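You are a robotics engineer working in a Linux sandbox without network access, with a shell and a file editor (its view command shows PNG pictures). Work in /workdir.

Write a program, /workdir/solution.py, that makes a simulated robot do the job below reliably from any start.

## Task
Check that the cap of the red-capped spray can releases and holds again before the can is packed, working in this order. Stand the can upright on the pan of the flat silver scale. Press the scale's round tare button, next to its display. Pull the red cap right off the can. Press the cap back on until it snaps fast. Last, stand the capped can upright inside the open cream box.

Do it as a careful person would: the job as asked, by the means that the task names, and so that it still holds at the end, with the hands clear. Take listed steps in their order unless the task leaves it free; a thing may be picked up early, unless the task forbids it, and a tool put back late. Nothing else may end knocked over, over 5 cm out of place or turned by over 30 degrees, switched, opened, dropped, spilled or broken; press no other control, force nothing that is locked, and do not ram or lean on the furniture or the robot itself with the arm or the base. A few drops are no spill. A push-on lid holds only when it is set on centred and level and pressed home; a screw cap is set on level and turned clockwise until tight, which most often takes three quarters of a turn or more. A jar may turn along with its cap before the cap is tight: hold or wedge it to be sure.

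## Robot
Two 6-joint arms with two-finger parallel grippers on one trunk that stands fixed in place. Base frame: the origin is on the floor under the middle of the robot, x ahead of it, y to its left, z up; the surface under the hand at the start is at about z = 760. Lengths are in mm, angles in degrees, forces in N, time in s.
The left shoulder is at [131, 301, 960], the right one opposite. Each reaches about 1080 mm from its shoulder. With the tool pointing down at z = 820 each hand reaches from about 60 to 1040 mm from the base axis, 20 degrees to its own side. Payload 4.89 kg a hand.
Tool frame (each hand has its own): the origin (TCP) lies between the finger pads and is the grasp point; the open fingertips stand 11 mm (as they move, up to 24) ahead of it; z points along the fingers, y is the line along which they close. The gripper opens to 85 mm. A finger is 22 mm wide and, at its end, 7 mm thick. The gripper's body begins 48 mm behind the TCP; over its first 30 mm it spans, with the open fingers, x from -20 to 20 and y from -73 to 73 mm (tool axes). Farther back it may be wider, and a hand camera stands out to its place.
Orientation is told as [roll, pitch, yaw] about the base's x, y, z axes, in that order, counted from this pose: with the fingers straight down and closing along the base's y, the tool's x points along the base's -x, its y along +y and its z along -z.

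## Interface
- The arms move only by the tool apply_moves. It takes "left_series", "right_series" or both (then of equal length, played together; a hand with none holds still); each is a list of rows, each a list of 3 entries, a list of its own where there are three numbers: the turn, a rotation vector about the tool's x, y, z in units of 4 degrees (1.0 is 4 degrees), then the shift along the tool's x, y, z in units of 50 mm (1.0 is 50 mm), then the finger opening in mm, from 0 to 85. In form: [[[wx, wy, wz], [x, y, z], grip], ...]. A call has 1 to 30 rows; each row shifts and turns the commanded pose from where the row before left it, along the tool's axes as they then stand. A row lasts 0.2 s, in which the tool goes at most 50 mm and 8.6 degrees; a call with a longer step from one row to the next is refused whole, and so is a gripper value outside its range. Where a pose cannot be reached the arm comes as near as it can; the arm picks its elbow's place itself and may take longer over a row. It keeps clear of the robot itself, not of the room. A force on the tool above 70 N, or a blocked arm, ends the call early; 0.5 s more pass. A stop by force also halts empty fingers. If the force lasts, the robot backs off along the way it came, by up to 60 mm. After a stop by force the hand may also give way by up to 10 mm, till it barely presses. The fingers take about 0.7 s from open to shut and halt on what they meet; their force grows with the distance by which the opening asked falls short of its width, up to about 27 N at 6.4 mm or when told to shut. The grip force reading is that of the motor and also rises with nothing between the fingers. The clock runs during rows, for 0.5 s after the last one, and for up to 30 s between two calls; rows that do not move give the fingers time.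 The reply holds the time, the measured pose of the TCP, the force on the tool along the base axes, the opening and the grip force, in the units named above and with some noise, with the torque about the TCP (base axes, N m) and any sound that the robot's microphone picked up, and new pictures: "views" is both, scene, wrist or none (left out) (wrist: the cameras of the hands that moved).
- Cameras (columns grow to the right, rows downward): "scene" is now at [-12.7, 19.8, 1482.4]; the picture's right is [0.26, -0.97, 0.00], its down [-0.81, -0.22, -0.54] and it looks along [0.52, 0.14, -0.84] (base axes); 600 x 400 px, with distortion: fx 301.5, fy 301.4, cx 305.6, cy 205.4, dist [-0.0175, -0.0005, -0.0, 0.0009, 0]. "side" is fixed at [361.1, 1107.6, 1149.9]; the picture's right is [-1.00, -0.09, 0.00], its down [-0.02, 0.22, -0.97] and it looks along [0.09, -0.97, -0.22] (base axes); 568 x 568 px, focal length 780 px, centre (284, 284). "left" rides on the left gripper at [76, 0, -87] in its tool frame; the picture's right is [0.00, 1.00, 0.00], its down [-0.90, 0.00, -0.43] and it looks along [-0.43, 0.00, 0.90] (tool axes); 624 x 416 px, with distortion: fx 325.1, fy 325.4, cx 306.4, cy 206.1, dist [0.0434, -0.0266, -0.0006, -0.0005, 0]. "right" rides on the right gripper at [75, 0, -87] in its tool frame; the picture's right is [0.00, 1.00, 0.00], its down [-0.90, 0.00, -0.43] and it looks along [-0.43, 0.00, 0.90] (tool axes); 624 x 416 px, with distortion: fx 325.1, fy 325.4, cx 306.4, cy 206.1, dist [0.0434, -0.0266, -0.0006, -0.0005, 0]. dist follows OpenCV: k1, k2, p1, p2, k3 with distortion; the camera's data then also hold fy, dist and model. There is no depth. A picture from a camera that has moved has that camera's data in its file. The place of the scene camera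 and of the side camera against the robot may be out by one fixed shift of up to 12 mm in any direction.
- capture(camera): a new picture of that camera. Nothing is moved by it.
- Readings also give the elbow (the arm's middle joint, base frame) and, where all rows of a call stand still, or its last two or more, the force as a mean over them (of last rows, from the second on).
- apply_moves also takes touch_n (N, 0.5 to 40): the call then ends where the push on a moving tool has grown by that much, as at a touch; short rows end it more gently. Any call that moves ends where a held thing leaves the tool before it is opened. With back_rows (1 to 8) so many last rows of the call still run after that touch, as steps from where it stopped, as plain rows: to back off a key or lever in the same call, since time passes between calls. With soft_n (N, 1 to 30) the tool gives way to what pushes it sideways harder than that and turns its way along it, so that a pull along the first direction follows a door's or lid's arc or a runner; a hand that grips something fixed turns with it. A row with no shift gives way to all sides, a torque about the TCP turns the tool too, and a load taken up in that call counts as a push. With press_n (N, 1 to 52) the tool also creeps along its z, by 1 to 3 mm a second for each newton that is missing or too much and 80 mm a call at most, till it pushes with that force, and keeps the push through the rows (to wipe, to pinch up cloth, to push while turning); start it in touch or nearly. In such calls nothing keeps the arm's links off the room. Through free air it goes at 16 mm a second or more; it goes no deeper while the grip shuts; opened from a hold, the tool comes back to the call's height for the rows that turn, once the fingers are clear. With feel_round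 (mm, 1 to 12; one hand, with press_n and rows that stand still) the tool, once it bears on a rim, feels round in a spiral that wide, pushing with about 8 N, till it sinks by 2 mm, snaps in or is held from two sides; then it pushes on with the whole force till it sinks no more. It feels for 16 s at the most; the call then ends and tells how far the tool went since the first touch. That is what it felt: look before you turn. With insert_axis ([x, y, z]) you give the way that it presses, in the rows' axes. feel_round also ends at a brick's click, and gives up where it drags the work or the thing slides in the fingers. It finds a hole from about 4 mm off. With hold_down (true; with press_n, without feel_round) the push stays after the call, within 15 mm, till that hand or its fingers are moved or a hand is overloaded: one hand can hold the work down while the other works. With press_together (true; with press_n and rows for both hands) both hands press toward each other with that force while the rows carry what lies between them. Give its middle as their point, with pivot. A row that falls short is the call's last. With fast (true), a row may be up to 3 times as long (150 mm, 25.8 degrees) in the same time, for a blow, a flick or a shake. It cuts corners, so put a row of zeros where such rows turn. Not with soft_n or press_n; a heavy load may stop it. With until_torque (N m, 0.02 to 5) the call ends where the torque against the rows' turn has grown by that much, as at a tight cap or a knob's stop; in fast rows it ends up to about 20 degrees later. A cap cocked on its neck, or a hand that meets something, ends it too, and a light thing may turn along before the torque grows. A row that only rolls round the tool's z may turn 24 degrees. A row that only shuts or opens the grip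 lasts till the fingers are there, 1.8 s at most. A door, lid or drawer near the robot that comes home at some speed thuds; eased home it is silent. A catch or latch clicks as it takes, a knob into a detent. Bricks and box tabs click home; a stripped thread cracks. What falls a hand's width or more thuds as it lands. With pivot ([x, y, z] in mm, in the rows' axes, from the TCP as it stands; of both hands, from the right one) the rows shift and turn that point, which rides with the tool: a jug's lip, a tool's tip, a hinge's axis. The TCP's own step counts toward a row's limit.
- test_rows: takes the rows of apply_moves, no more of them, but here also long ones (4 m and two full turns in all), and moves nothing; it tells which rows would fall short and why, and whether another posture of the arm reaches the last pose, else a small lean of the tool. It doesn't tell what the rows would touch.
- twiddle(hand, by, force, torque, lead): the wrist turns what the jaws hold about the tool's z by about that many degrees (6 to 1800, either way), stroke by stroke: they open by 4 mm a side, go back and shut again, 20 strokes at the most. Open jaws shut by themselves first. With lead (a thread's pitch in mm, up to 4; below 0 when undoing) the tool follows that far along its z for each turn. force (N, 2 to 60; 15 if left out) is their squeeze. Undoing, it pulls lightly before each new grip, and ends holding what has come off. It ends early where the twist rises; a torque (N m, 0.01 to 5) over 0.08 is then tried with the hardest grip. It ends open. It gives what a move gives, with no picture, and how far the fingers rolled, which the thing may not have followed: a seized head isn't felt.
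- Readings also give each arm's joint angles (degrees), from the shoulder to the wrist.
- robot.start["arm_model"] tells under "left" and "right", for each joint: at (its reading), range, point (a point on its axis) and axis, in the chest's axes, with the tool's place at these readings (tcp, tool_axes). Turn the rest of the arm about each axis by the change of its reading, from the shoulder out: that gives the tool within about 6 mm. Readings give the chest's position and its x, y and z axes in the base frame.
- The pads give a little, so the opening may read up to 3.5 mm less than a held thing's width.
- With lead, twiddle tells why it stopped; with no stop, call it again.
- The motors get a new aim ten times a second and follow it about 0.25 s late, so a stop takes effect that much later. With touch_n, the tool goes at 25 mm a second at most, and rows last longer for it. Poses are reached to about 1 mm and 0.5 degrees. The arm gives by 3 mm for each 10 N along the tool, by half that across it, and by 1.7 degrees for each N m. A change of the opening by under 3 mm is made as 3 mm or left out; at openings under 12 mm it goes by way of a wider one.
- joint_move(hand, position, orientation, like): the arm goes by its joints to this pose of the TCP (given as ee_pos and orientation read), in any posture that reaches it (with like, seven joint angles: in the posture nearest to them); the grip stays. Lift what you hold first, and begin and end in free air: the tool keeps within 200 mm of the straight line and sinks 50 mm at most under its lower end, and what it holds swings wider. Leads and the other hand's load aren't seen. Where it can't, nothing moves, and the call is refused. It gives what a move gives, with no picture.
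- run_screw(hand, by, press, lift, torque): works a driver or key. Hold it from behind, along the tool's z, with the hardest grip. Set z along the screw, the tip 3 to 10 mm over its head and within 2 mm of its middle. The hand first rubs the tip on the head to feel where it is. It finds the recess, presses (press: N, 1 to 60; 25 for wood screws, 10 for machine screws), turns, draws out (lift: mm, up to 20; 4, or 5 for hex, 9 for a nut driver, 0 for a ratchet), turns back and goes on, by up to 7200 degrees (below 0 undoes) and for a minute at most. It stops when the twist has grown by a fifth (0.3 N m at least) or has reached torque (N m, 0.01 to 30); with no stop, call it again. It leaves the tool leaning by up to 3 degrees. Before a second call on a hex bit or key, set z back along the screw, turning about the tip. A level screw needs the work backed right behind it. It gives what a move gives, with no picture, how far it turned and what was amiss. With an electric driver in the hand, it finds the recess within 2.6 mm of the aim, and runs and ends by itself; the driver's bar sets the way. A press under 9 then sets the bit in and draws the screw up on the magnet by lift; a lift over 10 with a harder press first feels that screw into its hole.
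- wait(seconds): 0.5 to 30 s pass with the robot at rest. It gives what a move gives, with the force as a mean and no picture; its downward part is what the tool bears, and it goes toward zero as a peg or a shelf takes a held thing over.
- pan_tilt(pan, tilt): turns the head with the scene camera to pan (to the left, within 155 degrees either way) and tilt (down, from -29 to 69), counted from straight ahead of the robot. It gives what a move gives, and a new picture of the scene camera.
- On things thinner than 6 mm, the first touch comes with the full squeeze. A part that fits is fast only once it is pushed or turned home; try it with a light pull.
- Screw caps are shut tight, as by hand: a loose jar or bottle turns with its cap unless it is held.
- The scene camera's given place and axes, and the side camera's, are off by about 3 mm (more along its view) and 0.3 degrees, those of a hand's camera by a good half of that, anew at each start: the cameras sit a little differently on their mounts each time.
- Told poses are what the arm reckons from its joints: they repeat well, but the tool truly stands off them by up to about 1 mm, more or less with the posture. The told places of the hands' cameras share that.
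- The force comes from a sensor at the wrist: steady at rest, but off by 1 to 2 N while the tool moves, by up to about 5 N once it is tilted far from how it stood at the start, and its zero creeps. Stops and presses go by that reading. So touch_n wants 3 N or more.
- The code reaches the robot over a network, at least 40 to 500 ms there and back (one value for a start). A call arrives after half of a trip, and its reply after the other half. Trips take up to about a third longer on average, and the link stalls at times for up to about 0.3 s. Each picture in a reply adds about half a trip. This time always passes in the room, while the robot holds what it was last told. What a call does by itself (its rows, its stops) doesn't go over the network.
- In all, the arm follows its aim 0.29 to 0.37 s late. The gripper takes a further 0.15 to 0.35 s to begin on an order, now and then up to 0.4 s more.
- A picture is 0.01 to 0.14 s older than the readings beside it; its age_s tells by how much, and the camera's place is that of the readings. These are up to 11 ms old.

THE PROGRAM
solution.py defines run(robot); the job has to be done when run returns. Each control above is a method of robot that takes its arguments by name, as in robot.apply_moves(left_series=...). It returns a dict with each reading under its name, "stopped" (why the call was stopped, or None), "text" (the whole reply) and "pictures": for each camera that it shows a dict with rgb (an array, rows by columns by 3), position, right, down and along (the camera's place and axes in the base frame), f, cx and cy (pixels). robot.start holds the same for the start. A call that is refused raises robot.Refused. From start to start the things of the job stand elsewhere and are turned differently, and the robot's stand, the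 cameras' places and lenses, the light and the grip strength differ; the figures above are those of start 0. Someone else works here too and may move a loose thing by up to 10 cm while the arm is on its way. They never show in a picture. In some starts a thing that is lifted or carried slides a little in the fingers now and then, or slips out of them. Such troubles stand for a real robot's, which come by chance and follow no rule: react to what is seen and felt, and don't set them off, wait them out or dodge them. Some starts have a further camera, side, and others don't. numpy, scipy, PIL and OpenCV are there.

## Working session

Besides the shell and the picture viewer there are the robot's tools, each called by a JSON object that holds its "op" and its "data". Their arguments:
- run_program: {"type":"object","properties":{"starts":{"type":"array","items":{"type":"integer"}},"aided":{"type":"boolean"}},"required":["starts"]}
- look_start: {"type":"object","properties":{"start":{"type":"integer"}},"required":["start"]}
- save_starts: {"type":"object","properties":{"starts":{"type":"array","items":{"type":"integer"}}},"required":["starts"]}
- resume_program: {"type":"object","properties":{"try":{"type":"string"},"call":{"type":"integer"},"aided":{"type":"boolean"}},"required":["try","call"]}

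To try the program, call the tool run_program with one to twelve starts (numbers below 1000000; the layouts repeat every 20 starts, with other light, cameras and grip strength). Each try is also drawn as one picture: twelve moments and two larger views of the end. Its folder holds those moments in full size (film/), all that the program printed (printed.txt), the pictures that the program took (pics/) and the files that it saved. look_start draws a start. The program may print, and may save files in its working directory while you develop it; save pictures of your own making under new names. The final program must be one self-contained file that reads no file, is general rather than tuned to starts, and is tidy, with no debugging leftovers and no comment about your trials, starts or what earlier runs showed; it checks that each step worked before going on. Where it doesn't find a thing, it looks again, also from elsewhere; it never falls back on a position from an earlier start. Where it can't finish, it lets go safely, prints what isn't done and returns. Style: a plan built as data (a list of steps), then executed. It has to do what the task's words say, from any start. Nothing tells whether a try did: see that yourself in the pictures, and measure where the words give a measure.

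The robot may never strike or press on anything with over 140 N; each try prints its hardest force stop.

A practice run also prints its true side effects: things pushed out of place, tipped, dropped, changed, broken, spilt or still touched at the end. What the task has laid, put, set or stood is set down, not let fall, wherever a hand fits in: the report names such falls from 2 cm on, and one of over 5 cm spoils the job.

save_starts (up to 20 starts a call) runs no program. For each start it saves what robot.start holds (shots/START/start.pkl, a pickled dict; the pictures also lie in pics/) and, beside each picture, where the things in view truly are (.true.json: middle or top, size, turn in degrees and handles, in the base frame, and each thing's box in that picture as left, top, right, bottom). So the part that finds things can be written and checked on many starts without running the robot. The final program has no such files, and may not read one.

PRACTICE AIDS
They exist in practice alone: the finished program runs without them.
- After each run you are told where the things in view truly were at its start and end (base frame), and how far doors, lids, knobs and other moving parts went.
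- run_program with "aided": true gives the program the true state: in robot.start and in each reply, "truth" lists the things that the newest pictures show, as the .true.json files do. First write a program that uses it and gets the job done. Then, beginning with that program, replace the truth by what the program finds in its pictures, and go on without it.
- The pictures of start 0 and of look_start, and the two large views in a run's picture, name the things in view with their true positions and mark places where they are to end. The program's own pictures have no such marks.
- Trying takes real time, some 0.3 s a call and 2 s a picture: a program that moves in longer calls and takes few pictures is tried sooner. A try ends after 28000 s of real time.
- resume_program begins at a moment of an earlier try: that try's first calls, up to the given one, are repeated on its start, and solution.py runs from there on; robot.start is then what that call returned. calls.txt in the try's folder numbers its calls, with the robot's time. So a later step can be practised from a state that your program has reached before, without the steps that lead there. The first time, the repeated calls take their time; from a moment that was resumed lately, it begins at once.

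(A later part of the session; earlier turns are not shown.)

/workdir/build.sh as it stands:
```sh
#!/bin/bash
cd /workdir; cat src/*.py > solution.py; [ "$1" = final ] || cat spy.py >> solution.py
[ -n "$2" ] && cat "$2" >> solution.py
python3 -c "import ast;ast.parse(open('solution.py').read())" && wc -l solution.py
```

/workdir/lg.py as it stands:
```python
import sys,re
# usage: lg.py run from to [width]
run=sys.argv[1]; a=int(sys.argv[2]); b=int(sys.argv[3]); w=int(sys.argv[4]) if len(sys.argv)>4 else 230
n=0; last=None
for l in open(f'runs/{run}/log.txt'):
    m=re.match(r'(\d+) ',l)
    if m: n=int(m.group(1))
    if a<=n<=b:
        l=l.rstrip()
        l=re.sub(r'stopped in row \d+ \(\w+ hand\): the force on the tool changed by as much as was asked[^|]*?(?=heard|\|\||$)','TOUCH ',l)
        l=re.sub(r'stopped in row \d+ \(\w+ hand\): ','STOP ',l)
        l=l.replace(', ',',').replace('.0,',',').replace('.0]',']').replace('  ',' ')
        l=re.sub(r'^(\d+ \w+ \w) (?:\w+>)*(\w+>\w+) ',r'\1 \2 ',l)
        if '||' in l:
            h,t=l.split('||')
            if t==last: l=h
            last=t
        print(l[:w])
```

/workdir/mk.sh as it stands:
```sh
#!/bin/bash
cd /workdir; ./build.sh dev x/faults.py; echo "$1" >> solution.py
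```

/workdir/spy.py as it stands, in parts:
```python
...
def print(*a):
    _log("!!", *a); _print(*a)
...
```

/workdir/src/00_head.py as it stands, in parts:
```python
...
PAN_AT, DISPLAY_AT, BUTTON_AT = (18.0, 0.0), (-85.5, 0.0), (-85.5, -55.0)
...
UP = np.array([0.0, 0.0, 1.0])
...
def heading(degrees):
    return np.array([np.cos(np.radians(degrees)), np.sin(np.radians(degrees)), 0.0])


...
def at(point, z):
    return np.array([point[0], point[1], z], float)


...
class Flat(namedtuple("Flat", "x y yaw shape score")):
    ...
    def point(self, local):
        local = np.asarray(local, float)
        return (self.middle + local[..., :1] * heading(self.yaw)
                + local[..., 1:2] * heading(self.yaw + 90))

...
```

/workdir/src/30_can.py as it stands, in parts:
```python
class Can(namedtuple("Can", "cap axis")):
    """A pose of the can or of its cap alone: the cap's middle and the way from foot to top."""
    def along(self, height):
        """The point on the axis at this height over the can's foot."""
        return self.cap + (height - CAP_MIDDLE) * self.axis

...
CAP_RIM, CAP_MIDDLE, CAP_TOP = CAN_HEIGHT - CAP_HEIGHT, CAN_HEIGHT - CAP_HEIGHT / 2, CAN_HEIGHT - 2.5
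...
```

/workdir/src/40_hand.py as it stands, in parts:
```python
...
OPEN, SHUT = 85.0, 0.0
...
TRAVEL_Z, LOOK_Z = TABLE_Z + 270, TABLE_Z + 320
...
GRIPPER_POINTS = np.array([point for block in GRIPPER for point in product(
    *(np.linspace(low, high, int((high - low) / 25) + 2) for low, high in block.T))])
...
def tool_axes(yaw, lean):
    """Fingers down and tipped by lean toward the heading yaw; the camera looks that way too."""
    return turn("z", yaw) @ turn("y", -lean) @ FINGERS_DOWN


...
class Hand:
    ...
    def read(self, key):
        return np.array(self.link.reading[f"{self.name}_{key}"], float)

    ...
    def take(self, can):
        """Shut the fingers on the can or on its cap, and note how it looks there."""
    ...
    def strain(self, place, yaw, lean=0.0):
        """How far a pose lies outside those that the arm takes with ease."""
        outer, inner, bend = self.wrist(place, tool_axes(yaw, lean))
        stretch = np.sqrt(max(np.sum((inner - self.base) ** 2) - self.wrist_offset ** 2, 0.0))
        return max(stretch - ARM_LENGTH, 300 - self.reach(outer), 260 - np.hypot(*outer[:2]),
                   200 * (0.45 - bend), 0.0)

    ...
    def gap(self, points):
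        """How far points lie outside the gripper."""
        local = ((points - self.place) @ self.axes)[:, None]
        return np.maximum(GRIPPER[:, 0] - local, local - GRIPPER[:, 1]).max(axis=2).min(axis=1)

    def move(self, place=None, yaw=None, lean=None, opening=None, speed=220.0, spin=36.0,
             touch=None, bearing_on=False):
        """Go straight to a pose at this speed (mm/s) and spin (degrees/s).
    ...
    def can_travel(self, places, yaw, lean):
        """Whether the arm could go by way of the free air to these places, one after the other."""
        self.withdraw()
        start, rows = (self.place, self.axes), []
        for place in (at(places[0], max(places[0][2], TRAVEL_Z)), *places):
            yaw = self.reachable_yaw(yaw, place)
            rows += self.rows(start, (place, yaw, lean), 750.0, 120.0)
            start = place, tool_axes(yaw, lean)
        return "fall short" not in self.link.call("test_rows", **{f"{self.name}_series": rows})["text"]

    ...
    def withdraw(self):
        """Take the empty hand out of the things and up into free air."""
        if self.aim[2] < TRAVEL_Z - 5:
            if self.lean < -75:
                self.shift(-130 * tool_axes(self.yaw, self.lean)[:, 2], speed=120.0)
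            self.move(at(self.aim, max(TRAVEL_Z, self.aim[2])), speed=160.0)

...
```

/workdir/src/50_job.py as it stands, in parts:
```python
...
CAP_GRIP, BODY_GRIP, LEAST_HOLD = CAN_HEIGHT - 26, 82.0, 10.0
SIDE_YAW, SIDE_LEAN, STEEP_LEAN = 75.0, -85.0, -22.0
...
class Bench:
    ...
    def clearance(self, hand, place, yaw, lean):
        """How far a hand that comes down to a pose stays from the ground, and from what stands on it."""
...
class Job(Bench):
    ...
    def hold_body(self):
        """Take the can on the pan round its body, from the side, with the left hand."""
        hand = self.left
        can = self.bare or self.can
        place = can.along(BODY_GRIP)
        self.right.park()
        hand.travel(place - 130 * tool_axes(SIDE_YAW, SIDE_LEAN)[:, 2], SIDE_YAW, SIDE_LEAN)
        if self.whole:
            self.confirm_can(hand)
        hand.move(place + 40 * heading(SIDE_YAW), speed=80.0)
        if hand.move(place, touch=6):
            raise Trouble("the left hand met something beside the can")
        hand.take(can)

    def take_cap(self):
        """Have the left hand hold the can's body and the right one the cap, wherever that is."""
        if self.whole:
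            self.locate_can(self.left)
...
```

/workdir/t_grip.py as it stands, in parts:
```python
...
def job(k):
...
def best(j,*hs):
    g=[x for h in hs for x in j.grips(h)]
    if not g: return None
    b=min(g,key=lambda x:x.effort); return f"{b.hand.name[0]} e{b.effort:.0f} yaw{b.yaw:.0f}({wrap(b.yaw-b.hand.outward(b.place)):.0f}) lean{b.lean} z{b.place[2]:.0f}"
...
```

```bash
cd /workdir && python3 - <<'EOF'
p='src/40_hand.py'; s=open(p).read()
s=s.replace('''        self.withdraw()
        start, rows = (self.place, self.axes), []
''','''        start, rows = (self.place, self.axes), []
''')
open(p,'w').write(s)
p='src/50_job.py'; s=open(p).read()
s=s.replace('''        hand.move(place + 40 * heading(SIDE_YAW), speed=80.0)
''','')
s=s.replace('''        hand.take(can)

    def take_cap''','''        hand.take(can)
        if self.whole:
            self.can = hand.held

    def take_cap''')
open(p,'w').write(s)
EOF
./mk.sh 'FAULTS=("cap","tips","box")'
```

```text
1509 solution.py
```

{"op": "run_program", "data": {"starts": [2,3,4], "aided": true}}

```text
start 2: the program ran to its end; ended at 1509 s after 745 calls; force stops 0; side effects: lubricant was dropped, not set down; penetrating oil can was let fall 21 cm into its place; picture: runs/014_start2/film.png
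truly, at the start (base frame, mm): penetrating oil can middle [426.0, -62.0, 841.0], turned 4.0 degrees; kitchen scale pan top [518.0, 270.0, 778.0], turned -90.0 degrees; kitchen scale tare button middle [414.0, 215.0, 779.0], slid to -0.0 (shut 0.0, open 2.0); A-marked box top [531.0, -390.0, 763.0], turned 98.0 degrees; A-marked box rear latch middle [511.0, -251.0, 911.0], turned to 165.0 degrees (shut 0.0, open 165.0); grey latch tongue middle [509.0, -241.0, 904.0], turned to 0.0 degrees (shut 0.0, open 20.0); lid middle [426.0, -62.0, 913.0], turned 4.0 degrees; A-marked box middle [531.0, -390.0, 848.0], turned 98.0 degrees; kitchen scale middle [500.0, 270.0, 769.0], turned -90.0 degrees; A-marked box front latch middle [551.0, -529.0, 911.0], turned to 165.0 degrees (shut 0.0, open 165.0); grey latch tongue middle [553.0, -539.0, 904.0], turned to 0.0 degrees (shut 0.0, open 20.0); grey strap end middle [877.0, -156.0, 771.0], turned to -0.0 degrees (shut 0.0, open 33.0); loading pin middle [840.0, 270.0, 855.0], turned -70.0 degrees; A-marked box lid handle middle [912.0, -176.0, 771.0], slid to -0.0 (shut 0.0, open 22.0); A-marked box lid middle [912.0, -176.0, 768.0], turned -30.0 degrees; collar grip middle [831.0, -433.0, 775.0], turned to -0.0 degrees (shut 0.0, open 40.0)
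truly, at the end (base frame, mm): penetrating oil can middle [580.0, -447.0, 850.0], turned -81.0 degrees; kitchen scale pan top [518.0, 270.0, 778.0], turned -90.0 degrees; kitchen scale tare button middle [414.0, 215.0, 779.0], slid to -0.0 (shut 0.0, open 2.0); A-marked box top [534.0, -398.0, 763.0], turned 98.0 degrees; A-marked box front latch middle [554.0, -537.0, 911.0], turned to 165.0 degrees (shut 0.0, open 165.0); grey latch tongue middle [555.0, -547.0, 904.0], turned to 0.0 degrees (shut 0.0, open 20.0); lid middle [597.0, -476.0, 914.0], turned -110.0 degrees; A-marked box middle [534.0, -398.0, 848.0], turned 98.0 degrees; A-marked box rear latch middle [515.0, -258.0, 911.0], turned to 165.0 degrees (shut 0.0, open 165.0); grey latch tongue middle [513.0, -249.0, 904.0], turned to 0.0 degrees (shut 0.0, open 20.0); collar grip middle [810.0, -552.0, 775.0], turned to -0.0 degrees (shut 0.0, open 40.0); spring collar middle [789.0, -563.0, 771.0], turned 171.0 degrees; collar grip middle [846.0, -462.0, 802.0], turned to -0.0 degrees (shut 0.0, open 40.0); spring collar middle [826.0, -470.0, 791.0], turned 163.0 degrees; collar grip middle [844.0, -565.0, 795.0], turned to -0.0 degrees (shut 0.0, open 40.0)
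truly, parts that move: kitchen scale tare button slides from 0 (shut) to 2 (open) mm: -0 at the start, -0 to 1.5 on the way, -0 at the end; A-marked box rear latch turns from 0 (shut) to 165 (open) degrees: 165 at the start, 165 to 165 on the way, 165 at the end; grey latch tongue turns from 0 (shut) to 20 (open) degrees: 0 at the start, 0 to 0 on the way, 0 at the end; A-marked box front latch turns from 0 (shut) to 165 (open) degrees: 165 at the start, 165 to 165 on the way, 165 at the end; grey latch tongue turns from 0 (shut) to 20 (open) degrees: 0 at the start, 0 to 0 on the way, 0 at the end; grey strap end turns from 0 (shut) to 33 (open) degrees: -0 at the start, -0 to -0 on the way, -0 at the end; A-marked box lid handle slides from 0 (shut) to 22 (open) mm: -0 at the start, -0 to -0 on the way, -0 at the end; collar grip turns from 0 (shut) to 40 (open) degrees: -0 at the start, -0 to -0 on the way, -0 at the end
press the cap back on: dropped on purpose
press the cap back on: the cap has not snapped fast
press the cap back on: the cap has not snapped fast
press the cap back on: the cap has not snapped fast
stand the can in the box: dropped on purpose
stand the can in the box: the can could not be stood up
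stand the can in the box: the can could not be stood up
stand the can in the box: the can could not be stood up
stand the can in the box: the can could not be stood up
stand the can in the box: the can could not be stood up
stand the can in the box: the can could not be stood up
stand the can in the box: the can could not be stood up
stand the can in the box: the can could not be stood up
stand the can in the box: the can could not be stood up
stand the can in the box: the can could not be stood up
stand the can in the box: the can could not be stood up
Not done: stand the can in the box

start 3: the program ran to its end; ended at 393 s after 209 calls; force stops 0; side effects: none; picture: runs/014_start3/film.png
truly, at the start (base frame, mm): penetrating oil can middle [363.0, 116.0, 841.0], turned -39.0 degrees; kitchen scale pan top [518.0, 320.0, 778.0], turned -90.0 degrees; kitchen scale tare button middle [414.0, 265.0, 779.0], slid to -0.0 (shut 0.0, open 2.0); lid middle [363.0, 116.0, 913.0], turned -39.0 degrees; A-marked box rear latch middle [599.0, -300.0, 911.0], turned to 165.0 degrees (shut 0.0, open 165.0); A-marked box front latch middle [335.0, -202.0, 911.0], turned to 165.0 degrees (shut 0.0, open 165.0); grey latch tongue middle [608.0, -304.0, 904.0], turned to 0.0 degrees (shut 0.0, open 20.0); grey latch tongue middle [326.0, -198.0, 904.0], turned to 0.0 degrees (shut 0.0, open 20.0); A-marked box middle [467.0, -251.0, 848.0], turned -21.0 degrees; kitchen scale middle [500.0, 320.0, 769.0], turned -90.0 degrees
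truly, at the end (base frame, mm): penetrating oil can middle [464.0, -251.0, 844.0], turned 93.0 degrees; kitchen scale pan top [518.0, 320.0, 778.0], turned -90.0 degrees; kitchen scale tare button middle [414.0, 265.0, 779.0], slid to -0.0 (shut 0.0, open 2.0); lid middle [464.0, -251.0, 916.0], turned 116.0 degrees; A-marked box rear latch middle [593.0, -302.0, 911.0], turned to 165.0 degrees (shut 0.0, open 165.0); grey latch tongue middle [602.0, -306.0, 904.0], turned to 0.0 degrees (shut 0.0, open 20.0); A-marked box middle [463.0, -250.0, 848.0], turned -22.0 degrees; A-marked box front latch middle [332.0, -198.0, 911.0], turned to 165.0 degrees (shut 0.0, open 165.0); grey latch tongue middle [323.0, -195.0, 904.0], turned to 0.0 degrees (shut 0.0, open 20.0); kitchen scale middle [500.0, 320.0, 769.0], turned -90.0 degrees
truly, parts that move: kitchen scale tare button slides from 0 (shut) to 2 (open) mm: -0 at the start, -0 to 1.1 on the way, -0 at the end; A-marked box rear latch turns from 0 (shut) to 165 (open) degrees: 165 at the start, 165 to 165 on the way, 165 at the end; A-marked box front latch turns from 0 (shut) to 165 (open) degrees: 165 at the start, 165 to 165 on the way, 165 at the end; grey latch tongue turns from 0 (shut) to 20 (open) degrees: 0 at the start, 0 to 0 on the way, 0 at the end; grey latch tongue turns from 0 (shut) to 20 (open) degrees: 0 at the start, 0 to 0 on the way, 0 at the end; grey strap end turns from 0 (shut) to 33 (open) degrees: -0 at the start, -0 to -0 on the way, -0 at the end; grey latch tongue turns from 0 (shut) to 20 (open) degrees: 0 at the start, 0 to 0 on the way, 0 at the end; grey latch tongue turns from 0 (shut) to 20 (open) degrees: 0 at the start, 0 to 0 on the way, 0 at the end
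press the cap back on: the right hand fell short of its aim
stand the can in the box: dropped on purpose
Done: the capped can stands in the box.

start 4: the program ran to its end; ended at 326 s after 154 calls; force stops 0; side effects: none; picture: runs/014_start4/film.png
truly, at the start (base frame, mm): penetrating oil can middle [330.0, 68.0, 841.0], turned 92.0 degrees; kitchen scale pan top [568.0, 320.0, 778.0], turned -90.0 degrees; kitchen scale tare button middle [464.0, 265.0, 779.0], slid to -0.0 (shut 0.0, open 2.0); A-marked box top [523.0, -148.0, 763.0], turned -85.0 degrees; A-marked box front latch middle [510.0, -8.0, 911.0], turned to 165.0 degrees (shut 0.0, open 165.0); grey latch tongue middle [509.0, 2.0, 904.0], turned to 0.0 degrees (shut 0.0, open 20.0); lid middle [330.0, 68.0, 913.0], turned 92.0 degrees; kitchen scale middle [550.0, 320.0, 769.0], turned -90.0 degrees; A-marked box middle [523.0, -148.0, 848.0], turned -85.0 degrees; A-marked box rear latch middle [536.0, -288.0, 911.0], turned to 165.0 degrees (shut 0.0, open 165.0); grey latch tongue middle [537.0, -298.0, 904.0], turned to 0.0 degrees (shut 0.0, open 20.0); loading pin middle [890.0, 320.0, 855.0], turned -70.0 degrees
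truly, at the end (base frame, mm): penetrating oil can middle [567.0, 319.0, 859.0], turned 144.0 degrees; kitchen scale pan top [568.0, 320.0, 778.0], turned -90.0 degrees; kitchen scale tare button middle [464.0, 265.0, 779.0], slid to -0.0 (shut 0.0, open 2.0); lid middle [558.0, 298.0, 931.0], turned 118.0 degrees; kitchen scale middle [550.0, 320.0, 769.0], turned -90.0 degrees; grey latch tongue middle [537.0, -298.0, 904.0], turned to 0.0 degrees (shut 0.0, open 20.0); A-marked box rear latch middle [536.0, -288.0, 911.0], turned to 165.0 degrees (shut 0.0, open 165.0); loading pin middle [890.0, 320.0, 855.0], turned -70.0 degrees; 1.25 kg weight plate middle [928.0, 597.0, 785.0], turned 5.0 degrees; 2.5 kg weight plate middle [930.0, 600.0, 769.0], turned -65.0 degrees
truly, parts that move: kitchen scale tare button slides from 0 (shut) to 2 (open) mm: -0 at the start, -0 to 1.5 on the way, -0 at the end; A-marked box front latch turns from 0 (shut) to 165 (open) degrees: 165 at the start, 165 to 165 on the way, 165 at the end; grey latch tongue turns from 0 (shut) to 20 (open) degrees: 0 at the start, 0 to 0 on the way, 0 at the end; A-marked box rear latch turns from 0 (shut) to 165 (open) degrees: 165 at the start, 165 to 165 on the way, 165 at the end; grey latch tongue turns from 0 (shut) to 20 (open) degrees: 0 at the start, 0 to 0 on the way, 0 at the end; grey latch tongue turns from 0 (shut) to 20 (open) degrees: 0 at the start, 0 to 0 on the way, 0 at the end; grey strap end turns from 0 (shut) to 33 (open) degrees: -0 at the start, -0 to -0 on the way, -0 at the end
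press the cap back on: the right hand fell short of its aim
press the cap back on: the right hand fell short of its aim
press the cap back on: the right hand fell short of its aim
press the cap back on: the right hand fell short of its aim
press the cap back on: the right hand fell short of its aim
press the cap back on: the right hand fell short of its aim
press the cap back on: the right hand fell short of its aim
press the cap back on: the right hand fell short of its aim
press the cap back on: the right hand fell short of its aim
press the cap back on: the right hand fell short of its aim
Not done: press the cap back on; stand the can in the box
```

```bash
cd /workdir && python3 ev.py 014; python3 lg.py 014_start4 60 112 220
```

```text
014_start2 calls 745 FAIL boxes {'[534.0, -398.0]', '[531.0, -390.0]'} [63] FAULT cap [529.0, 253.0, 1006.0] -15 0; [67] press the cap back on: dropped on purpose; [132] r gap 57.5->65.7; [154] press the cap back on: the cap has not snapped fast; [218] r gap 57.3->64.8; [247] press the cap back on: the cap has not snapped fast; [311] r gap 58.0->65.9; [340] press the cap back on: the cap has not snapped fast; [418] FAULT box [528.0, -353.0, 1137.0] 297 30; [421] stand the can in the box: dropped on purpose; [455] stand the can in the box: the can could not be stood up; [484] stand the can in the box: the can could not be stood up; [513] stand the can in the box: 
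014_start3 calls 209 OK boxes {'[467.0, -251.0]', '[463.0, -250.0]'} [71] FAULT cap [497.0, 319.0, 1006.0] -15 10; [74] press the cap back on: the right hand fell short of its aim; [171] FAULT box [446.0, -271.0, 1137.0] 147 26; [174] stand the can in the box: dropped on purpose
014_start4 calls 154 FAIL boxes  [64] FAULT cap [587.0, 326.0, 1006.0] 127 30; [67] press the cap back on: the right hand fell short of its aim; [129] press the cap back on: the right hand fell short of its aim; [131] press the cap back on: the right hand fell short of its aim; [133] press the cap back on: the right hand fell short of its aim; [135] press the cap back on: the right hand fell short of its aim; [137] press the cap back on: the right hand fell short of its aim; [139] press the cap back on: the right hand fell short of its aim; [141] press the cap back on: the right hand fell short of its aim; [143] press the cap
60 appl r take>picture t123 [567.7,318.9,928.3] [0.2,-30,126.7] F [0.5,-1.7,-1.1] g 65.7 19.4 || can [567,319,859] 0 lid [567,319,931] 0 box [523,-148] -85.0
   = refine_can Can[573.5,313.6,936.5] ax[0,0,1] [[0.98,0]]
61 appl r pull_cap t125 [567.3,319,929.2] [0.2,-29.9,126.7] F [0.1,-2.3,-6.9] g 65.7 19.3 || can [567,319,860] 0 lid [567,319,932] 0 box [523,-148] -85.0
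62 appl r pull_cap t126 [567.6,319.4,935.1] [0.1,-30,126.8] F [0,-1.4,-1.4] g 65.7 19.8 heard: pop || can [567,319,859] 0 lid [567,320,938] 0 box [523,-148] -85.0
63 appl r pull_cap t129 [566.9,319.1,1005.9] [0.1,-30,126.7] F [0.3,-1.7,-2.1] g 65.7 19.7 || can [567,319,859] 0 lid [567,319,1008] 0 box [523,-148] -85.0
64 appl l pull_cap>picture t130 [567.4,319.8,859.4] [-1.1,85.1,73.9] F [1,0.6,-0.2] g 65.7 19.4 
!! FAULT cap [587,326,1006] 127 30
65 appl r settle_cap>hold_at t131 [586.5,326.6,1006.8] [-0.4,-29.7,127.5] F [-0.6,-2.2,-1.7] g 65.7 19.8 || can [567,319,859] 0 lid [586,327,1009] 1 box [523,-148] -85.0
66 appl r hold_at>set_fingers t133 [586.6,326.6,1006.5] [-0.3,-29.7,127.5] F [-0.3,-1.9,-1.3] g 71.9 0.1 || can [567,319,859] 0 lid [590,320,931] 35 box [523,-148] -85.0
67 appl r hold_at>withdraw t134 [586.5,325.6,1018.8] [-0.4,-29.7,127] F [0.7,-1.9,-1.6] g 71.9 0.1 
!! press the cap back on: the right hand fell short of its aim
68 appl r regroup>withdraw t135 [585.6,325.3,1023.7] [-0.5,-29.7,127] F [0.3,-2.3,-1.5] g 71.9 0.0 
69 wait r regroup t137 [585.6,325.2,1023.7] [-0.5,-29.8,127] F [0.4,-2.2,-1.9] g 71.9 0.0 
70 appl r park>travel t142 [430.7,-550.5,1149.4] [0.4,0.3,0.1] F [0.8,0.2,-0.7] g 84.8 0.0 || can [568,319,859] 0 lid [590,320,931] 35 box [523,-148] -85.0
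71 appl l locate_can>let_go t144 [567.5,319.8,859.4] [-0.7,85.1,74.3] F [0.9,0.7,0.6] g 65.7 19.8 TOUCH 
72 appl l let_go>set_fingers t145 [567.5,319.8,859.4] [-0.8,85.1,74.2] F [0.4,0.6,0] g 84.8 0.1 
73 appl l let_go>withdraw t147 [601.2,444.4,871.1] [-0.8,85.1,74.2] F [-0.3,-0.2,0.4] g 85.1 0.1 
74 appl l let_go>withdraw t149 [601.4,444.5,1030.5] [0.9,84.4,75.9] F [0.3,0.3,-0.3] g 85.1 0.1 
75 test l look_at>can_travel t-1 None None F None g None None 
76 appl l look_at>travel t153 [560.1,393.2,1080.1] [-0.2,0.3,-10] F [0,1.1,0.3] g 84.8 0.1 
77 appl l look_at>picture t154 [560,393.2,1080.4] [-0.2,0.3,-10.2] F [0,0.6,0.2] g 85.1 0.0 
78 appl l look_at>travel t156 [539.1,274.1,1080] [0.1,-0.1,-10.1] F [-0.2,1.3,1.2] g 84.8 0.0 
79 appl l look_at>picture t157 [539.2,274.5,1080] [-0.1,-0.1,-10.1] F [-0.1,1.1,1.4] g 84.8 0.1 
   = find_can Can[590.4,319.6,931.8] ax[0.57,0.02,0.82] [[0.96,0],[0.96,0]]
80 test l choose_grip>can_travel t-1 None None F None g None None 
81 test l choose_grip>can_travel t-1 None None F None g None None 
82 appl l grasp>travel t160 [588.7,319.2,1029.9] [-0.2,0.2,2.7] F [0,0.9,0.9] g 85.1 0.1 
83 appl l grasp>travel t161 [589,320.2,1004.8] [-0.1,0.1,2.7] F [-0.5,0,0.8] g 84.8 0.0 
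84 appl l confirm_can>picture t162 [588.9,319.7,1004.7] [-0.1,0,2.7] F [-0.8,-0.4,0.9] g 84.8 0.0 
   = refine_can xy Can[590.7,319.9,931.8] ax[0.57,0.02,0.82] [[0.97,0]]
85 appl l stand_up>grasp t166 [588.6,319.7,929] [-0.1,-0.4,2.2] F [-0.3,0,0.8] g 84.8 0.1 
86 appl l confirm_can>picture t168 [588.6,319.7,929] [-0.1,-0.4,2.2] F [-0.4,0.1,1.1] g 84.8 0.0 
   = refine_can xy Can[590.7,319.7,931.8] ax[0.57,0.02,0.82] [[1,0]]
87 appl l take>set_fingers t170 [588.6,319.8,929] [-0.1,-0.4,2.2] F [-0.4,0,0.8] g 66.0 19.6 || can [568,319,859] 0 lid [590,320,931] 33 box [523,-148] -85.0
88 appl l take>picture t171 [588.6,319.8,929] [-0.1,-0.4,2.2] F [-0.3,0,0.5] g 66.0 19.8 
   = refine_can Can[590.3,319.5,932.5] ax[0.57,0.02,0.82] [[0.97,0]]
89 appl l stand_up>lift t174 [589.2,319.7,979.3] [0.4,0.2,2.2] F [-0.8,0.2,0.3] g 66.0 19.8 || can [568,319,859] 0 lid [591,320,982] 34 box [523,-148] -85.0
90 appl l check_load>picture t175 [589.2,319.6,979.2] [0.4,0.1,2.2] F [-0.4,0.3,0.5] g 66.0 19.2 || can [568,319,859] 0 lid [591,320,981] 34 box [523,-148] -85.0
   = refine_can Can[590.7,319.3,981.9] ax[0.58,0.02,0.82] [[0.97,0]]
91 appl l make_ready>stand_up t177 [588.6,319.5,1020.6] [-0.1,0.1,2.7] F [0.2,-0.1,0.9] g 66.0 19.6 || can [568,319,859] 0 lid [590,320,1023] 34 box [523,-148] -85.0
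92 appl l make_ready>stand_up t180 [559.5,120.5,1020] [-0.2,0,-30.7] F [-0.1,0.6,0.5] g 66.0 19.8 || can [568,319,859] 0 lid [561,120,1022] 34 box [523,-148] -85.0
93 appl l make_ready>stand_up t183 [559.8,120,1020.3] [0.3,-35.1,-31.4] F [-0.9,1.6,0.9] g 66.0 19.6 || can [568,319,859] 0 lid [560,120,1023] 2 box [523,-148] -85.0
94 appl l make_ready>stand_up t186 [560,120,842.3] [0,-34.7,-30.7] F [-0.6,1.3,1.1] g 66.0 19.4 || can [568,319,859] 0 lid [560,119,845] 1 box [523,-148] -85.0
95 appl l stand_up>let_go t191 [560.5,119.1,780.4] [0,-34.7,-31.3] F [-0.4,0.8,1.8] g 66.0 20.1 TOUCH || can [568,319,859] 0 lid [561,119,783] 1 box [523,-148] -85.0
96 appl l let_go>set_fingers t193 [560.5,119.2,780.4] [-0.5,-35,-31] F [-0.9,1.4,1.4] g 85.1 0.0 || can [568,319,859] 0 lid [561,119,783] 0 box [523,-148] -85.0
97 appl l let_go>withdraw t196 [559.9,118.4,1030.5] [0.5,-34.5,-31.5] F [-0.6,1.1,0.6] g 85.1 0.0 
98 appl l park>travel t199 [429.6,549.6,1148.1] [-0.4,-0.2,0] F [-0.9,-0.3,0.5] g 85.1 0.0 
99 test r look_at>can_travel t-1 None None F None g None None 
100 appl r look_at>travel t203 [463.1,103.9,1079.1] [-0.1,0.3,47.1] F [0,-0.3,-0.6] g 84.8 0.1 
101 appl r look_at>picture t204 [463.1,103.9,1079.1] [-0.1,0.3,47.1] F [0,-0.8,-0.5] g 84.8 0.1 
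102 appl r look_at>travel t206 [551,22.3,1080] [0.2,-0.4,47.2] F [-0.1,-0.1,-0.5] g 84.8 0.1 
103 appl r look_at>picture t207 [551,22.3,1080] [0,-0.4,47.2] F [-0.4,0.2,-0.7] g 84.8 0.0 
   = find_can Can[561.6,115.3,788.8] ax[-0.01,0.02,1] [[0.94,0],[0.93,0]]
   = refine_can xy Can[563.1,116.8,783] ax[0,0,1] [[0.87,0],[0.87,0]]
104 appl r top_of_cap>travel t210 [563.2,117.4,1030.1] [0,-0.1,47.1] F [-0.4,-0.7,-0.4] g 0.0 16.1 
105 appl r top_of_cap>travel t212 [562,115.9,849.3] [0.1,0.2,46.7] F [0.4,-0.9,0.2] g 0.0 16.6 
106 appl r make_ready>top_of_cap t216 [563.5,116.5,828.8] [0.1,0.1,46.7] F [-0.1,-0.3,1.7] g 0.0 10.3 TOUCH 
107 appl r top_of_cap>withdraw t218 [562.9,116.5,1030] [0.1,0.1,46.7] F [0.1,-0.5,-0.4] g 0.0 16.2 
108 test r choose_grip>can_travel t-1 None None F None g None None 
109 appl r park>travel t223 [430.3,-548.9,1150.9] [-0.2,-0.5,0.3] F [0,-0.5,0.1] g 85.1 0.1 
110 appl l hold_body>travel t227 [600.9,444.5,1029.4] [-1.5,85.1,73.7] F [0.3,0.8,0.7] g 85.1 0.0 
111 appl l hold_body>travel t229 [600.9,444.9,871.5] [0.7,85.1,75.7] F [0.6,0.9,0.2] g 85.1 0.1 
112 appl l take_cap>hold_body t235 [566.9,319.2,860.1] [0.6,84.9,75.7] F [0.4,0.9,0.9] g 85.1 0.0 
```

```bash
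cd /workdir && ./build.sh final && cat > t_grip2.py <<'EOF'
from t_grip import *
for k in (3,4):
    j=job(k)
    j.can=Can(j.scale.point(PAN_AT)+CAP_MIDDLE*UP,UP)
    L=j.link.reading; L['left_ee_pos']=j.can.along(BODY_GRIP).tolist(); L['left_orientation']=[0,85,75]; L['left_finger_gap']=65.7; j.left.opening=SHUT
    h=j.right; place=j.can.along(CAP_GRIP)
    for yaw in (-15,30,58,90,127):
        for lean in (0,10,20,30):
            ax=tool_axes(yaw,lean); pts=place+GRIPPER_POINTS@ax.T
            print(k,yaw,lean,np.round(j.clearance(h,place,yaw,lean)),'other',round(j.left.gap(pts).min()),'own',round(j.can.gap(pts).min()),'strain',round(h.strain(place,yaw,lean)),round(h.strain(at(place,TRAVEL_Z),yaw,lean)))
    print(best(j,h))
EOF
python3 t_grip2.py
```

```text
1419 solution.py
3 -15 0 [132.   7.] other 2 own 10 strain 0 31
3 -15 10 [130.   7.] other 2 own 10 strain 0 17
3 -15 20 [129.   8.] other 3 own 10 strain 0 2
3 -15 30 [129.   8.] other 3 own 8 strain 0 0
3 30 0 [132.  38.] other 13 own 10 strain 0 31
3 30 10 [130.  46.] other 15 own 10 strain 0 0
3 30 20 [129.  54.] other 18 own 10 strain 0 0
3 30 30 [129.  55.] other 21 own 8 strain 0 0
3 58 0 [132.  83.] other 28 own 10 strain 0 31
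3 58 10 [130.  89.] other 30 own 10 strain 0 0
3 58 20 [129.  94.] other 31 own 10 strain 0 0
3 58 30 [129.  90.] other 30 own 8 strain 0 0
3 90 0 [132.  83.] other 28 own 10 strain 0 31
3 90 10 [130.  89.] other 30 own 10 strain 0 0
3 90 20 [129.  94.] other 31 own 10 strain 0 0
3 90 30 [129.  92.] other 31 own 8 strain 0 0
3 127 0 [132.  20.] other 7 own 10 strain 0 31
3 127 10 [130.  30.] other 10 own 10 strain 0 15
3 127 20 [129.  37.] other 12 own 10 strain 0 0
3 127 30 [129.  45.] other 15 own 8 strain 0 0
r e9 yaw58(0) lean10 z928
4 -15 0 [132.   7.] other 2 own 10 strain 25 57
4 -15 10 [130.   7.] other 2 own 10 strain 9 40
4 -15 20 [129.   8.] other 3 own 10 strain 0 24
4 -15 30 [129.   8.] other 3 own 8 strain 0 9
4 30 0 [132.  38.] other 13 own 10 strain 25 57
4 30 10 [130.  46.] other 15 own 10 strain 0 15
4 30 20 [129.  54.] other 18 own 10 strain 0 0
4 30 30 [129.  55.] other 21 own 8 strain 0 0
4 58 0 [132.  83.] other 28 own 10 strain 25 57
4 58 10 [130.  89.] other 30 own 10 strain 0 11
4 58 20 [129.  94.] other 31 own 10 strain 0 0
4 58 30 [129.  90.] other 30 own 8 strain 0 0
4 90 0 [132.  83.] other 28 own 10 strain 25 57
4 90 10 [130.  89.] other 30 own 10 strain 0 19
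4 90 20 [129.  94.] other 31 own 10 strain 0 0
4 90 30 [129.  92.] other 31 own 8 strain 0 0
4 127 0 [132.  20.] other 7 own 10 strain 25 57
4 127 10 [130.  30.] other 10 own 10 strain 11 43
4 127 20 [129.  37.] other 12 own 10 strain 0 29
4 127 30 [129.  45.] other 15 own 8 strain 0 15
r e9 yaw56(0) lean15 z928
```

```bash
cd /workdir && python3 lg.py 014_start2 63 160 200 | grep -v "test\|park"
```

```text
63 appl l pull_cap>picture t138 [517.1,268.1,859.3] [-1.5,84.7,73.6] F [-0.4,1.5,1.2] g 65.7 42.3 || can [517,268,859] 0 lid [516,268,1008] 0 box [531,-390] 98.0
!! FAULT cap [529,253,1006] -15 0
64 appl r settle_cap>hold_at t140 [528.8,252.4,1006] [0.4,0,-15] F [0,0.3,-0.5] g 65.9 42.5 || can [517,268,859] 0 lid [528,253,1009] 1 box [531,-390] 98.0
65 appl r hold_at>set_fingers t141 [528.7,252.6,1006.2] [0.4,0,-15] F [-0.2,0.1,-0.2] g 72.4 0.0 || can [517,268,859] 0 lid [533,255,930] 29 box [531,-390] 98.0
66 appl r hold_at>withdraw t142 [528.8,252.6,1029.6] [-0.1,-0.1,-15] F [0.1,-0.1,-0.4] g 72.4 0.1 
67 appl r hold_at>set_fingers t144 [528.8,252.5,1029.7] [-0.1,0,-15] F [0.1,0,-0.7] g 0.0 34.5 
!! press the cap back on: dropped on purpose
68 wait r regroup t147 [528.8,252.5,1029.7] [-0.1,0,-15] F [0.1,0,-0.8] g 0.0 35.0 
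70 appl l locate_can>let_go t153 [517,268.3,859.3] [-1.2,84.8,73.9] F [-0.7,2.1,1.9] g 65.7 42.0 TOUCH 
71 appl l let_go>set_fingers t155 [517,268.3,859.3] [-1.1,84.8,74] F [-0.5,3,1] g 85.3 0.1 
72 appl l let_go>withdraw t157 [550.7,393.4,871.2] [4.3,84.8,79.4] F [-0.6,3,0.5] g 85.3 0.1 
73 appl l let_go>withdraw t159 [550.1,394.7,1030] [-0.9,84.6,74.3] F [-0.5,2.7,0.6] g 85.3 0.0 
76 appl r look_at>travel t169 [458.8,256.4,1079.7] [0,-0.1,55.3] F [0.1,-0.6,-0.6] g 84.8 0.1 
77 appl r look_at>picture t171 [458,256.6,1079.1] [0,-0.1,55.3] F [0,-0.3,-0.8] g 84.8 0.0 
78 appl r look_at>travel t173 [556.1,187.7,1080] [0.1,-0.1,55.3] F [0.5,0.3,-0.2] g 84.8 0.1 
79 appl r look_at>picture t174 [555.9,188,1080] [0,-0.1,54.8] F [0,0,-0.5] g 84.8 0.0 
   = find_can Can[530.8,253.5,932] ax[0.38,-0.3,0.88] [[0.96,0],[0.96,0]]
83 appl l grasp>travel t184 [529.8,253.7,1031] [-0.3,-0.3,-37.9] F [-0.7,0,0.5] g 85.3 0.1 
84 appl l grasp>travel t186 [529.9,254.1,1004.1] [0.1,0.5,-37.9] F [-0.2,-0.1,-0.4] g 85.3 0.0 
85 appl l confirm_can>picture t187 [529.8,254,1004.1] [0.1,0.5,-38] F [-0.7,-0.2,-0.3] g 85.3 0.1 
   = refine_can xy Can[532.6,254.9,932] ax[0.38,-0.3,0.88] [[0.94,0]]
86 appl l stand_up>grasp t191 [529.6,254.4,929.5] [-0.2,-0.1,-38] F [-0.4,-0.7,0.3] g 85.3 0.0 
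87 appl l confirm_can>picture t192 [529.6,254.4,929.6] [-0.2,-0.1,-38] F [-0.6,-0.9,0.2] g 85.3 0.1 
   = refine_can xy Can[531.7,255.3,932] ax[0.38,-0.3,0.88] [[0.9,0]]
88 appl l take>set_fingers t195 [529.7,254.4,929.9] [-0.2,0,-38] F [-0.7,0,3] g 64.8 42.5 || can [515,265,859] 0 lid [531,252,930] 29 box [531,-390] 98.0
89 appl l take>picture t196 [529.8,254.4,929.9] [-0.2,0,-38] F [-0.4,0.3,3.1] g 64.8 42.3 
   = refine_can Can[530.8,252,928.4] ax[0.38,-0.3,0.88] [[0.94,0]]
90 appl l stand_up>lift t199 [529.6,254.5,979.2] [0,-0.5,-38] F [-0.2,-0.4,-0.2] g 64.8 42.3 || can [515,265,859] 0 lid [531,252,979] 29 box [531,-390] 98.0
91 appl l check_load>picture t200 [529.7,254.5,979] [0,-0.5,-38] F [-0.4,-0.3,-0.3] g 64.8 42.2 
   = refine_can Can[530.6,252.1,977.6] ax[0.38,-0.29,0.88] [[0.95,0]]
92 appl l make_ready>stand_up t203 [529.7,254.1,1020.4] [0.3,0.2,-38] F [-0.8,-0.2,-0.3] g 64.8 42.6 || can [515,265,859] 0 lid [531,252,1020] 29 box [531,-390] 98.0
93 appl l make_ready>stand_up t206 [520.1,80.1,1020.2] [0,0.1,8.7] F [-0.2,0.1,-0.5] g 64.8 42.6 || can [515,265,859] 0 lid [521,80,1021] 29 box [531,-390] 98.0
94 appl l make_ready>stand_up t208 [519.9,80.2,1020] [-0.2,-29,8.6] F [0.4,-0.2,-0.9] g 64.8 42.0 || can [515,265,859] 0 lid [521,80,1021] 0 box [531,-390] 98.0
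95 appl l make_ready>stand_up t212 [520.3,80.5,843.2] [-0.2,-28.9,8.6] F [0.3,-0.2,-0.2] g 64.8 42.3 || can [515,265,859] 0 lid [522,80,845] 0 box [531,-390] 98.0
96 appl l stand_up>let_go t217 [521.2,80.9,781.4] [0.3,-29.1,8.3] F [-0.1,0,0] g 64.8 42.1 TOUCH || can [515,265,859] 0 lid [523,80,783] 0 box [531,-390] 98.0
97 appl l let_go>set_fingers t219 [521.1,80.8,781.4] [0.3,-29.1,8.3] F [-0.6,-0.3,-0.3] g 85.3 0.1 
98 appl l let_go>withdraw t221 [521.5,81.3,1030.3] [-0.2,-28.9,8.6] F [0.1,-0.1,-0.7] g 85.3 0.0 
101 appl r look_at>travel t230 [423.8,64.2,1078.7] [-0.1,0.2,47.2] F [-0.1,-0.4,-1.4] g 84.8 0.0 
102 appl r look_at>picture t231 [423.8,64.1,1078.7] [-0.2,0.2,47.2] F [0,-0.5,-1.5] g 84.8 0.0 
103 appl r look_at>travel t234 [511.9,-16.2,1079.8] [0.1,-0.2,47.7] F [-0.4,-0.3,-0.8] g 84.8 0.1 
104 appl r look_at>picture t235 [511.9,-16.3,1079.8] [0.1,-0.2,47.7] F [-0.3,-0.2,-0.7] g 84.8 0.2 
   = find_can Can[520.2,78.3,785.5] ax[-0.01,0.01,1] [[0.9,0],[0.92,0]]
   = refine_can xy Can[520.9,79.1,783] ax[0,0,1] [[0.88,0],[0.91,0]]
105 appl r top_of_cap>travel t239 [521.7,78.3,1030.5] [0,0.1,47] F [-0.4,-0.2,-0.1] g 0.0 25.8 
106 appl r top_of_cap>travel t241 [520.4,79.5,848.8] [0,0.3,47.5] F [-0.5,-0.5,0.1] g 0.0 25.7 
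107 appl r make_ready>top_of_cap t245 [520.7,79.5,829.1] [0.3,-0.2,47.5] F [0,-0.1,0.3] g 0.0 33.0 TOUCH 
108 appl r top_of_cap>withdraw t248 [519.6,80.1,1029.2] [-0.1,-0.4,47.5] F [0,0.1,-1.2] g 0.0 26.1 
111 appl l hold_body>travel t258 [550.7,393.2,1030.2] [2.5,85.1,77.5] F [-1,3,0.8] g 85.3 0.1 
112 appl l hold_body>travel t260 [550.4,393.1,871] [-3.2,85.2,71.7] F [-1,3,0.5] g 85.3 0.3 
113 appl l take_cap>hold_body t266 [517.3,268.1,859.5] [2.8,84.7,77.7] F [-0.6,3.5,0.4] g 85.3 0.1 
114 appl l take>set_fingers t268 [517.4,268.2,859.6] [3,84.7,77.9] F [-0.1,3.8,0.6] g 65.7 41.6 || can [516,264,859] 0 lid [523,80,783] 0 box [531,-390] 98.0
115 appl l take>picture t269 [517.4,268.2,859.6] [2.8,84.7,77.8] F [0.1,3.6,0.6] g 65.7 42.0 
   = refine_can Can[-97.6,-972.8,-191.3] ax[0,-0,1] [[-0,0]]
117 appl r grasp>travel t278 [521.4,77.7,1030.6] [0.2,0.2,47] F [0.3,-0.2,-0.8] g 85.3 0.1 
118 appl r grasp>travel t280 [521.6,78.6,860.5] [-0.1,0.2,47.4] F [-0.6,0.2,-0.4] g 85.3 0.1 
119 appl r confirm_can>picture t281 [521.6,78.6,860.6] [-0.1,0.2,47.4] F [-0.1,-0.1,-0.5] g 85.3 0.1 
   = refine_can xy Can[520.6,78.6,783] ax[0,0,1] [[0.93,0]]
120 appl r take_cap>grasp t285 [521.1,79.5,785.6] [0.1,-0.2,47.4] F [-0.5,-0.2,-0.3] g 85.3 0.0 
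121 appl r confirm_can>picture t288 [521.1,79.4,785.8] [0.1,-0.2,47.4] F [-0.6,0,-0.2] g 85.3 0.1 
   = refine_can xy Can[520.3,78.4,783] ax[0,0,1] [[0.89,0]]
122 appl r take>set_fingers t291 [520.9,80.3,787.1] [0,-0.3,47.4] F [-1.4,0.6,3.5] g 58.0 41.2 || can [516,264,859] 0 lid [522,81,783] 0 box [531,-390] 98.0
123 appl r take>picture t292 [520.9,80.3,787.1] [0.1,-0.3,47.4] F [-1.3,0.5,3] g 58.0 40.7 
   = refine_can Can[523.9,84.4,767.6] ax[0,-0,1] [[0.9,0]]
124 appl r press_cap>pull_cap t294 [520.9,80.6,789.1] [0.1,-0.2,47.4] F [-0.2,-0.4,-0.6] g 58.0 40.1 || can [516,264,859] 0 lid [522,82,785] 0 box [531,-390] 98.0
125 appl r press_cap>pull_cap t296 [520.9,80.5,792.1] [0.1,-0.2,47.4] F [-0.5,0,-1.8] g 58.0 40.6 || can [516,264,859] 0 lid [522,82,788] 0 box [531,-390] 98.0
126 appl r press_cap>pull_cap t298 [520.9,80.2,796.2] [0.1,-1.5,47.4] F [-0.4,-0.3,-1.4] g 58.0 40.0 || can [516,264,859] 0 lid [522,81,792] 1 box [531,-390] 98.0
127 appl r press_cap>pull_cap t299 [520.7,80.1,800.1] [-0.2,1.2,47.4] F [-0.2,-0.2,-0.9] g 58.0 40.8 || can [516,264,859] 0 lid [522,81,796] 2 box [531,-390] 98.0
128 appl r press_cap>pull_cap t306 [520.6,79.4,1006.2] [0.3,1.4,47.4] F [-0.4,-0.3,-1.2] g 58.0 40.5 || can [516,264,859] 0 lid [521,80,1002] 2 box [531,-390] 98.0
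129 appl l pull_cap>picture t307 [517.4,268.3,859.6] [2.7,84.7,77.7] F [-0.5,3.7,1.5] g 65.7 42.2 || can [516,265,859] 0 lid [521,80,1001] 2 box [531,-390] 98.0
130 appl r settle_cap>hold_at t310 [517.9,268.9,1008.4] [0,-0.2,56.4] F [-0.3,-0.2,-1.2] g 57.5 40.1 || can [516,264,859] 0 lid [519,270,1004] 0 box [531,-390] 98.0
131 appl r press_cap>settle_cap t312 [518,268.7,1008.3] [0,-0.2,56.4] F [-0.5,-0.5,-0.4] g 57.5 40.6 
132 appl r settle_cap>hold_at t315 [517.9,269.1,960.6] [0,-0.1,56.4] F [-0.7,0.2,-0.7] g 65.7 42.7 || can [516,264,859] 0 lid [519,270,958] 0 box [531,-390] 98.0
133 appl r check_load>picture t316 [517.9,269.1,960.6] [0,-0.1,56.4] F [-0.7,0.1,-0.5] g 65.7 43.8 
   = refine_can Can[515.3,266.6,964.9] ax[0,0,1] [[0.94,0]]
134 appl r settle_cap>hold_at t318 [521.8,273.9,934.7] [-0.6,0.1,56.5] F [-4,-8.6,18.1] g 65.2 42.8 || can [517,265,859] 1 lid [523,276,933] 14 box [531,-390] 98.0
135 appl r settle_cap>hold_at t320 [522.4,274.3,934.5] [-0.1,0.2,56.6] F [-1.1,-2.3,0] g 65.2 43.0 TOUCH || can [517,266,859] 1 lid [524,277,933] 15 box [531,-390] 98.0
136 appl r press_cap>settle_cap t322 [521.8,274.6,934.9] [0.3,-0.1,56.6] F [-0.1,-2,3.5] g 65.2 43.2 || can [517,265,859] 0 lid [524,277,933] 15 box [531,-390] 98.0
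137 appl r press_cap>settle_cap t323 [522.1,273.9,934.8] [0.3,-0.3,56.2] F [0.7,-0.5,6.6] g 65.2 42.6 || can [517,265,859] 0 lid [524,277,933] 14 box [531,-390] 98.0
138 appl r push_with_fingertips>set_fingers t325 [522.2,274,934.8] [0.3,-0.3,56.2] F [-0.3,0,-0.8] g 85.3 0.0 || can [517,265,859] 0 lid [527,284,930] 29 box [531,-390] 98.0
139 appl r press_cap>push_with_fingertips t327 [515.8,267.4,993.9] [0.1,0,56.7] F [-0.3,-0.1,-0.9] g 85.3 0.1 
140 appl r push_with_fingertips>set_fingers t330 [515.8,267.5,993.8] [0.1,0.1,56.7] F [-0.4,0.1,-0.8] g 0.0 33.1 
141 appl r press_cap>push_with_fingertips t332 [516,267.8,989.2] [0.1,0.1,56.7] F [0,-0.1,0] g 0.0 32.6 TOUCH 
142 appl r push_with_fingertips>push_home t333 [515.9,267.8,989] [0.1,-0.1,56.7] F [-0.8,-0.7,4.3] g 0.0 33.2 
143 appl r push_with_fingertips>push_home t335 [515.7,267.8,988.8] [0.1,-0.2,56.7] F [-1.6,-1.5,9.8] g 0.0 32.9 
144 appl r push_with_fingertips>push_home t336 [515.5,267.7,988.7] [0,-0.3,56.7] F [-1.9,-2.1,13.6] g 0.0 32.8 
145 appl r push_with_fingertips>push_home t338 [515.8,267.5,988.5] [0.1,-0.4,56.7] F [-2.7,-2.3,19.5] g 0.0 32.8 || can [517,265,859] 0 lid [528,283,930] 29 box [531,-390] 98.0
146 appl r push_with_fingertips>push_home t339 [515.4,267.5,988.4] [0,-0.6,56.6] F [-3.2,-3.2,24.9] g 0.0 33.4 || can [517,265,859] 0 lid [527,283,930] 29 box [531,-390] 98.0
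147 appl r push_with_fingertips>push_home t341 [515.4,267.7,988.3] [0,-0.7,56.6] F [-3.6,-4.1,30.3] g 0.0 33.3 || can [517,266,859] 0 lid [527,283,930] 29 box [531,-390] 98.0
148 appl r push_with_fingertips>push_home t342 [515.3,267.8,988.2] [0,-0.6,56.5] F [-3.9,-5.1,35.8] g 0.0 32.8 
149 appl r push_with_fingertips>push_home t344 [515.7,267.8,988.2] [0,-0.8,56.5] F [-5,-5,40.5] g 0.0 32.9 || can [517,266,859] 0 lid [528,284,930] 29 box [531,-390] 98.0
150 appl r push_with_fingertips>push_home t345 [515.6,268,988.1] [-0.1,-1,56.5] F [-5,-6.4,45.9] g 0.0 33.2 || can [517,266,859] 0 lid [528,284,930] 30 box [531,-390] 98.0
151 appl r push_with_fingertips>push_home t347 [515.6,268.1,988.1] [-0.1,-1.1,56.5] F [-5.1,-7.5,51.3] g 0.0 32.9 
152 appl r push_with_fingertips>push_home t349 [515.6,267.8,989.1] [0.1,0.3,56.6] F [-0.6,-0.5,1.4] g 0.0 32.7 || can [517,266,859] 0 lid [528,283,930] 29 box [531,-390] 98.0
153 appl r press_cap>push_with_fingertips t350 [517,268.6,995.9] [0.1,0.3,56.6] F [-0.4,-0.1,-0.6] g 0.0 33.2 
154 appl r press_cap>set_fingers t352 [517,268.6,996.2] [0.1,0.3,56.7] F [-0.6,0.2,-1] g 85.3 0.1 || can [517,266,859] 0 lid [528,283,930] 30 box [531,-390] 98.0
!! press the cap back on: the cap has not snapped fast
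155 appl r regroup>withdraw t353 [517.1,267.6,1030.2] [-0.4,0.1,56.6] F [-0.1,0.1,-1.4] g 85.3 0.1 || can [517,265,859] 0 lid [528,283,930] 30 box [531,-390] 98.0
156 wait r regroup t356 [517,267.6,1030.1] [-0.3,0.1,56.7] F [-0.1,0.2,-1.4] g 85.3 0.2 
158 appl l locate_can>let_go t362 [517.7,268.7,859.5] [2.4,84.8,77.2] F [-1.1,2,0.8] g 65.7 42.3 TOUCH || can [517,265,859] 0 lid [527,282,930] 29 box [531,-390] 98.0
159 appl l let_go>set_fingers t364 [517.7,268.7,859.5] [2.4,84.8,77.2] F [-0.9,2.7,0.6] g 85.3 0.1 
160 appl l let_go>withdraw t366 [551.1,394.7,871.1] [-2.5,85,72.4] F [-0.5,2.5,0] g 85.3 0.0 
```

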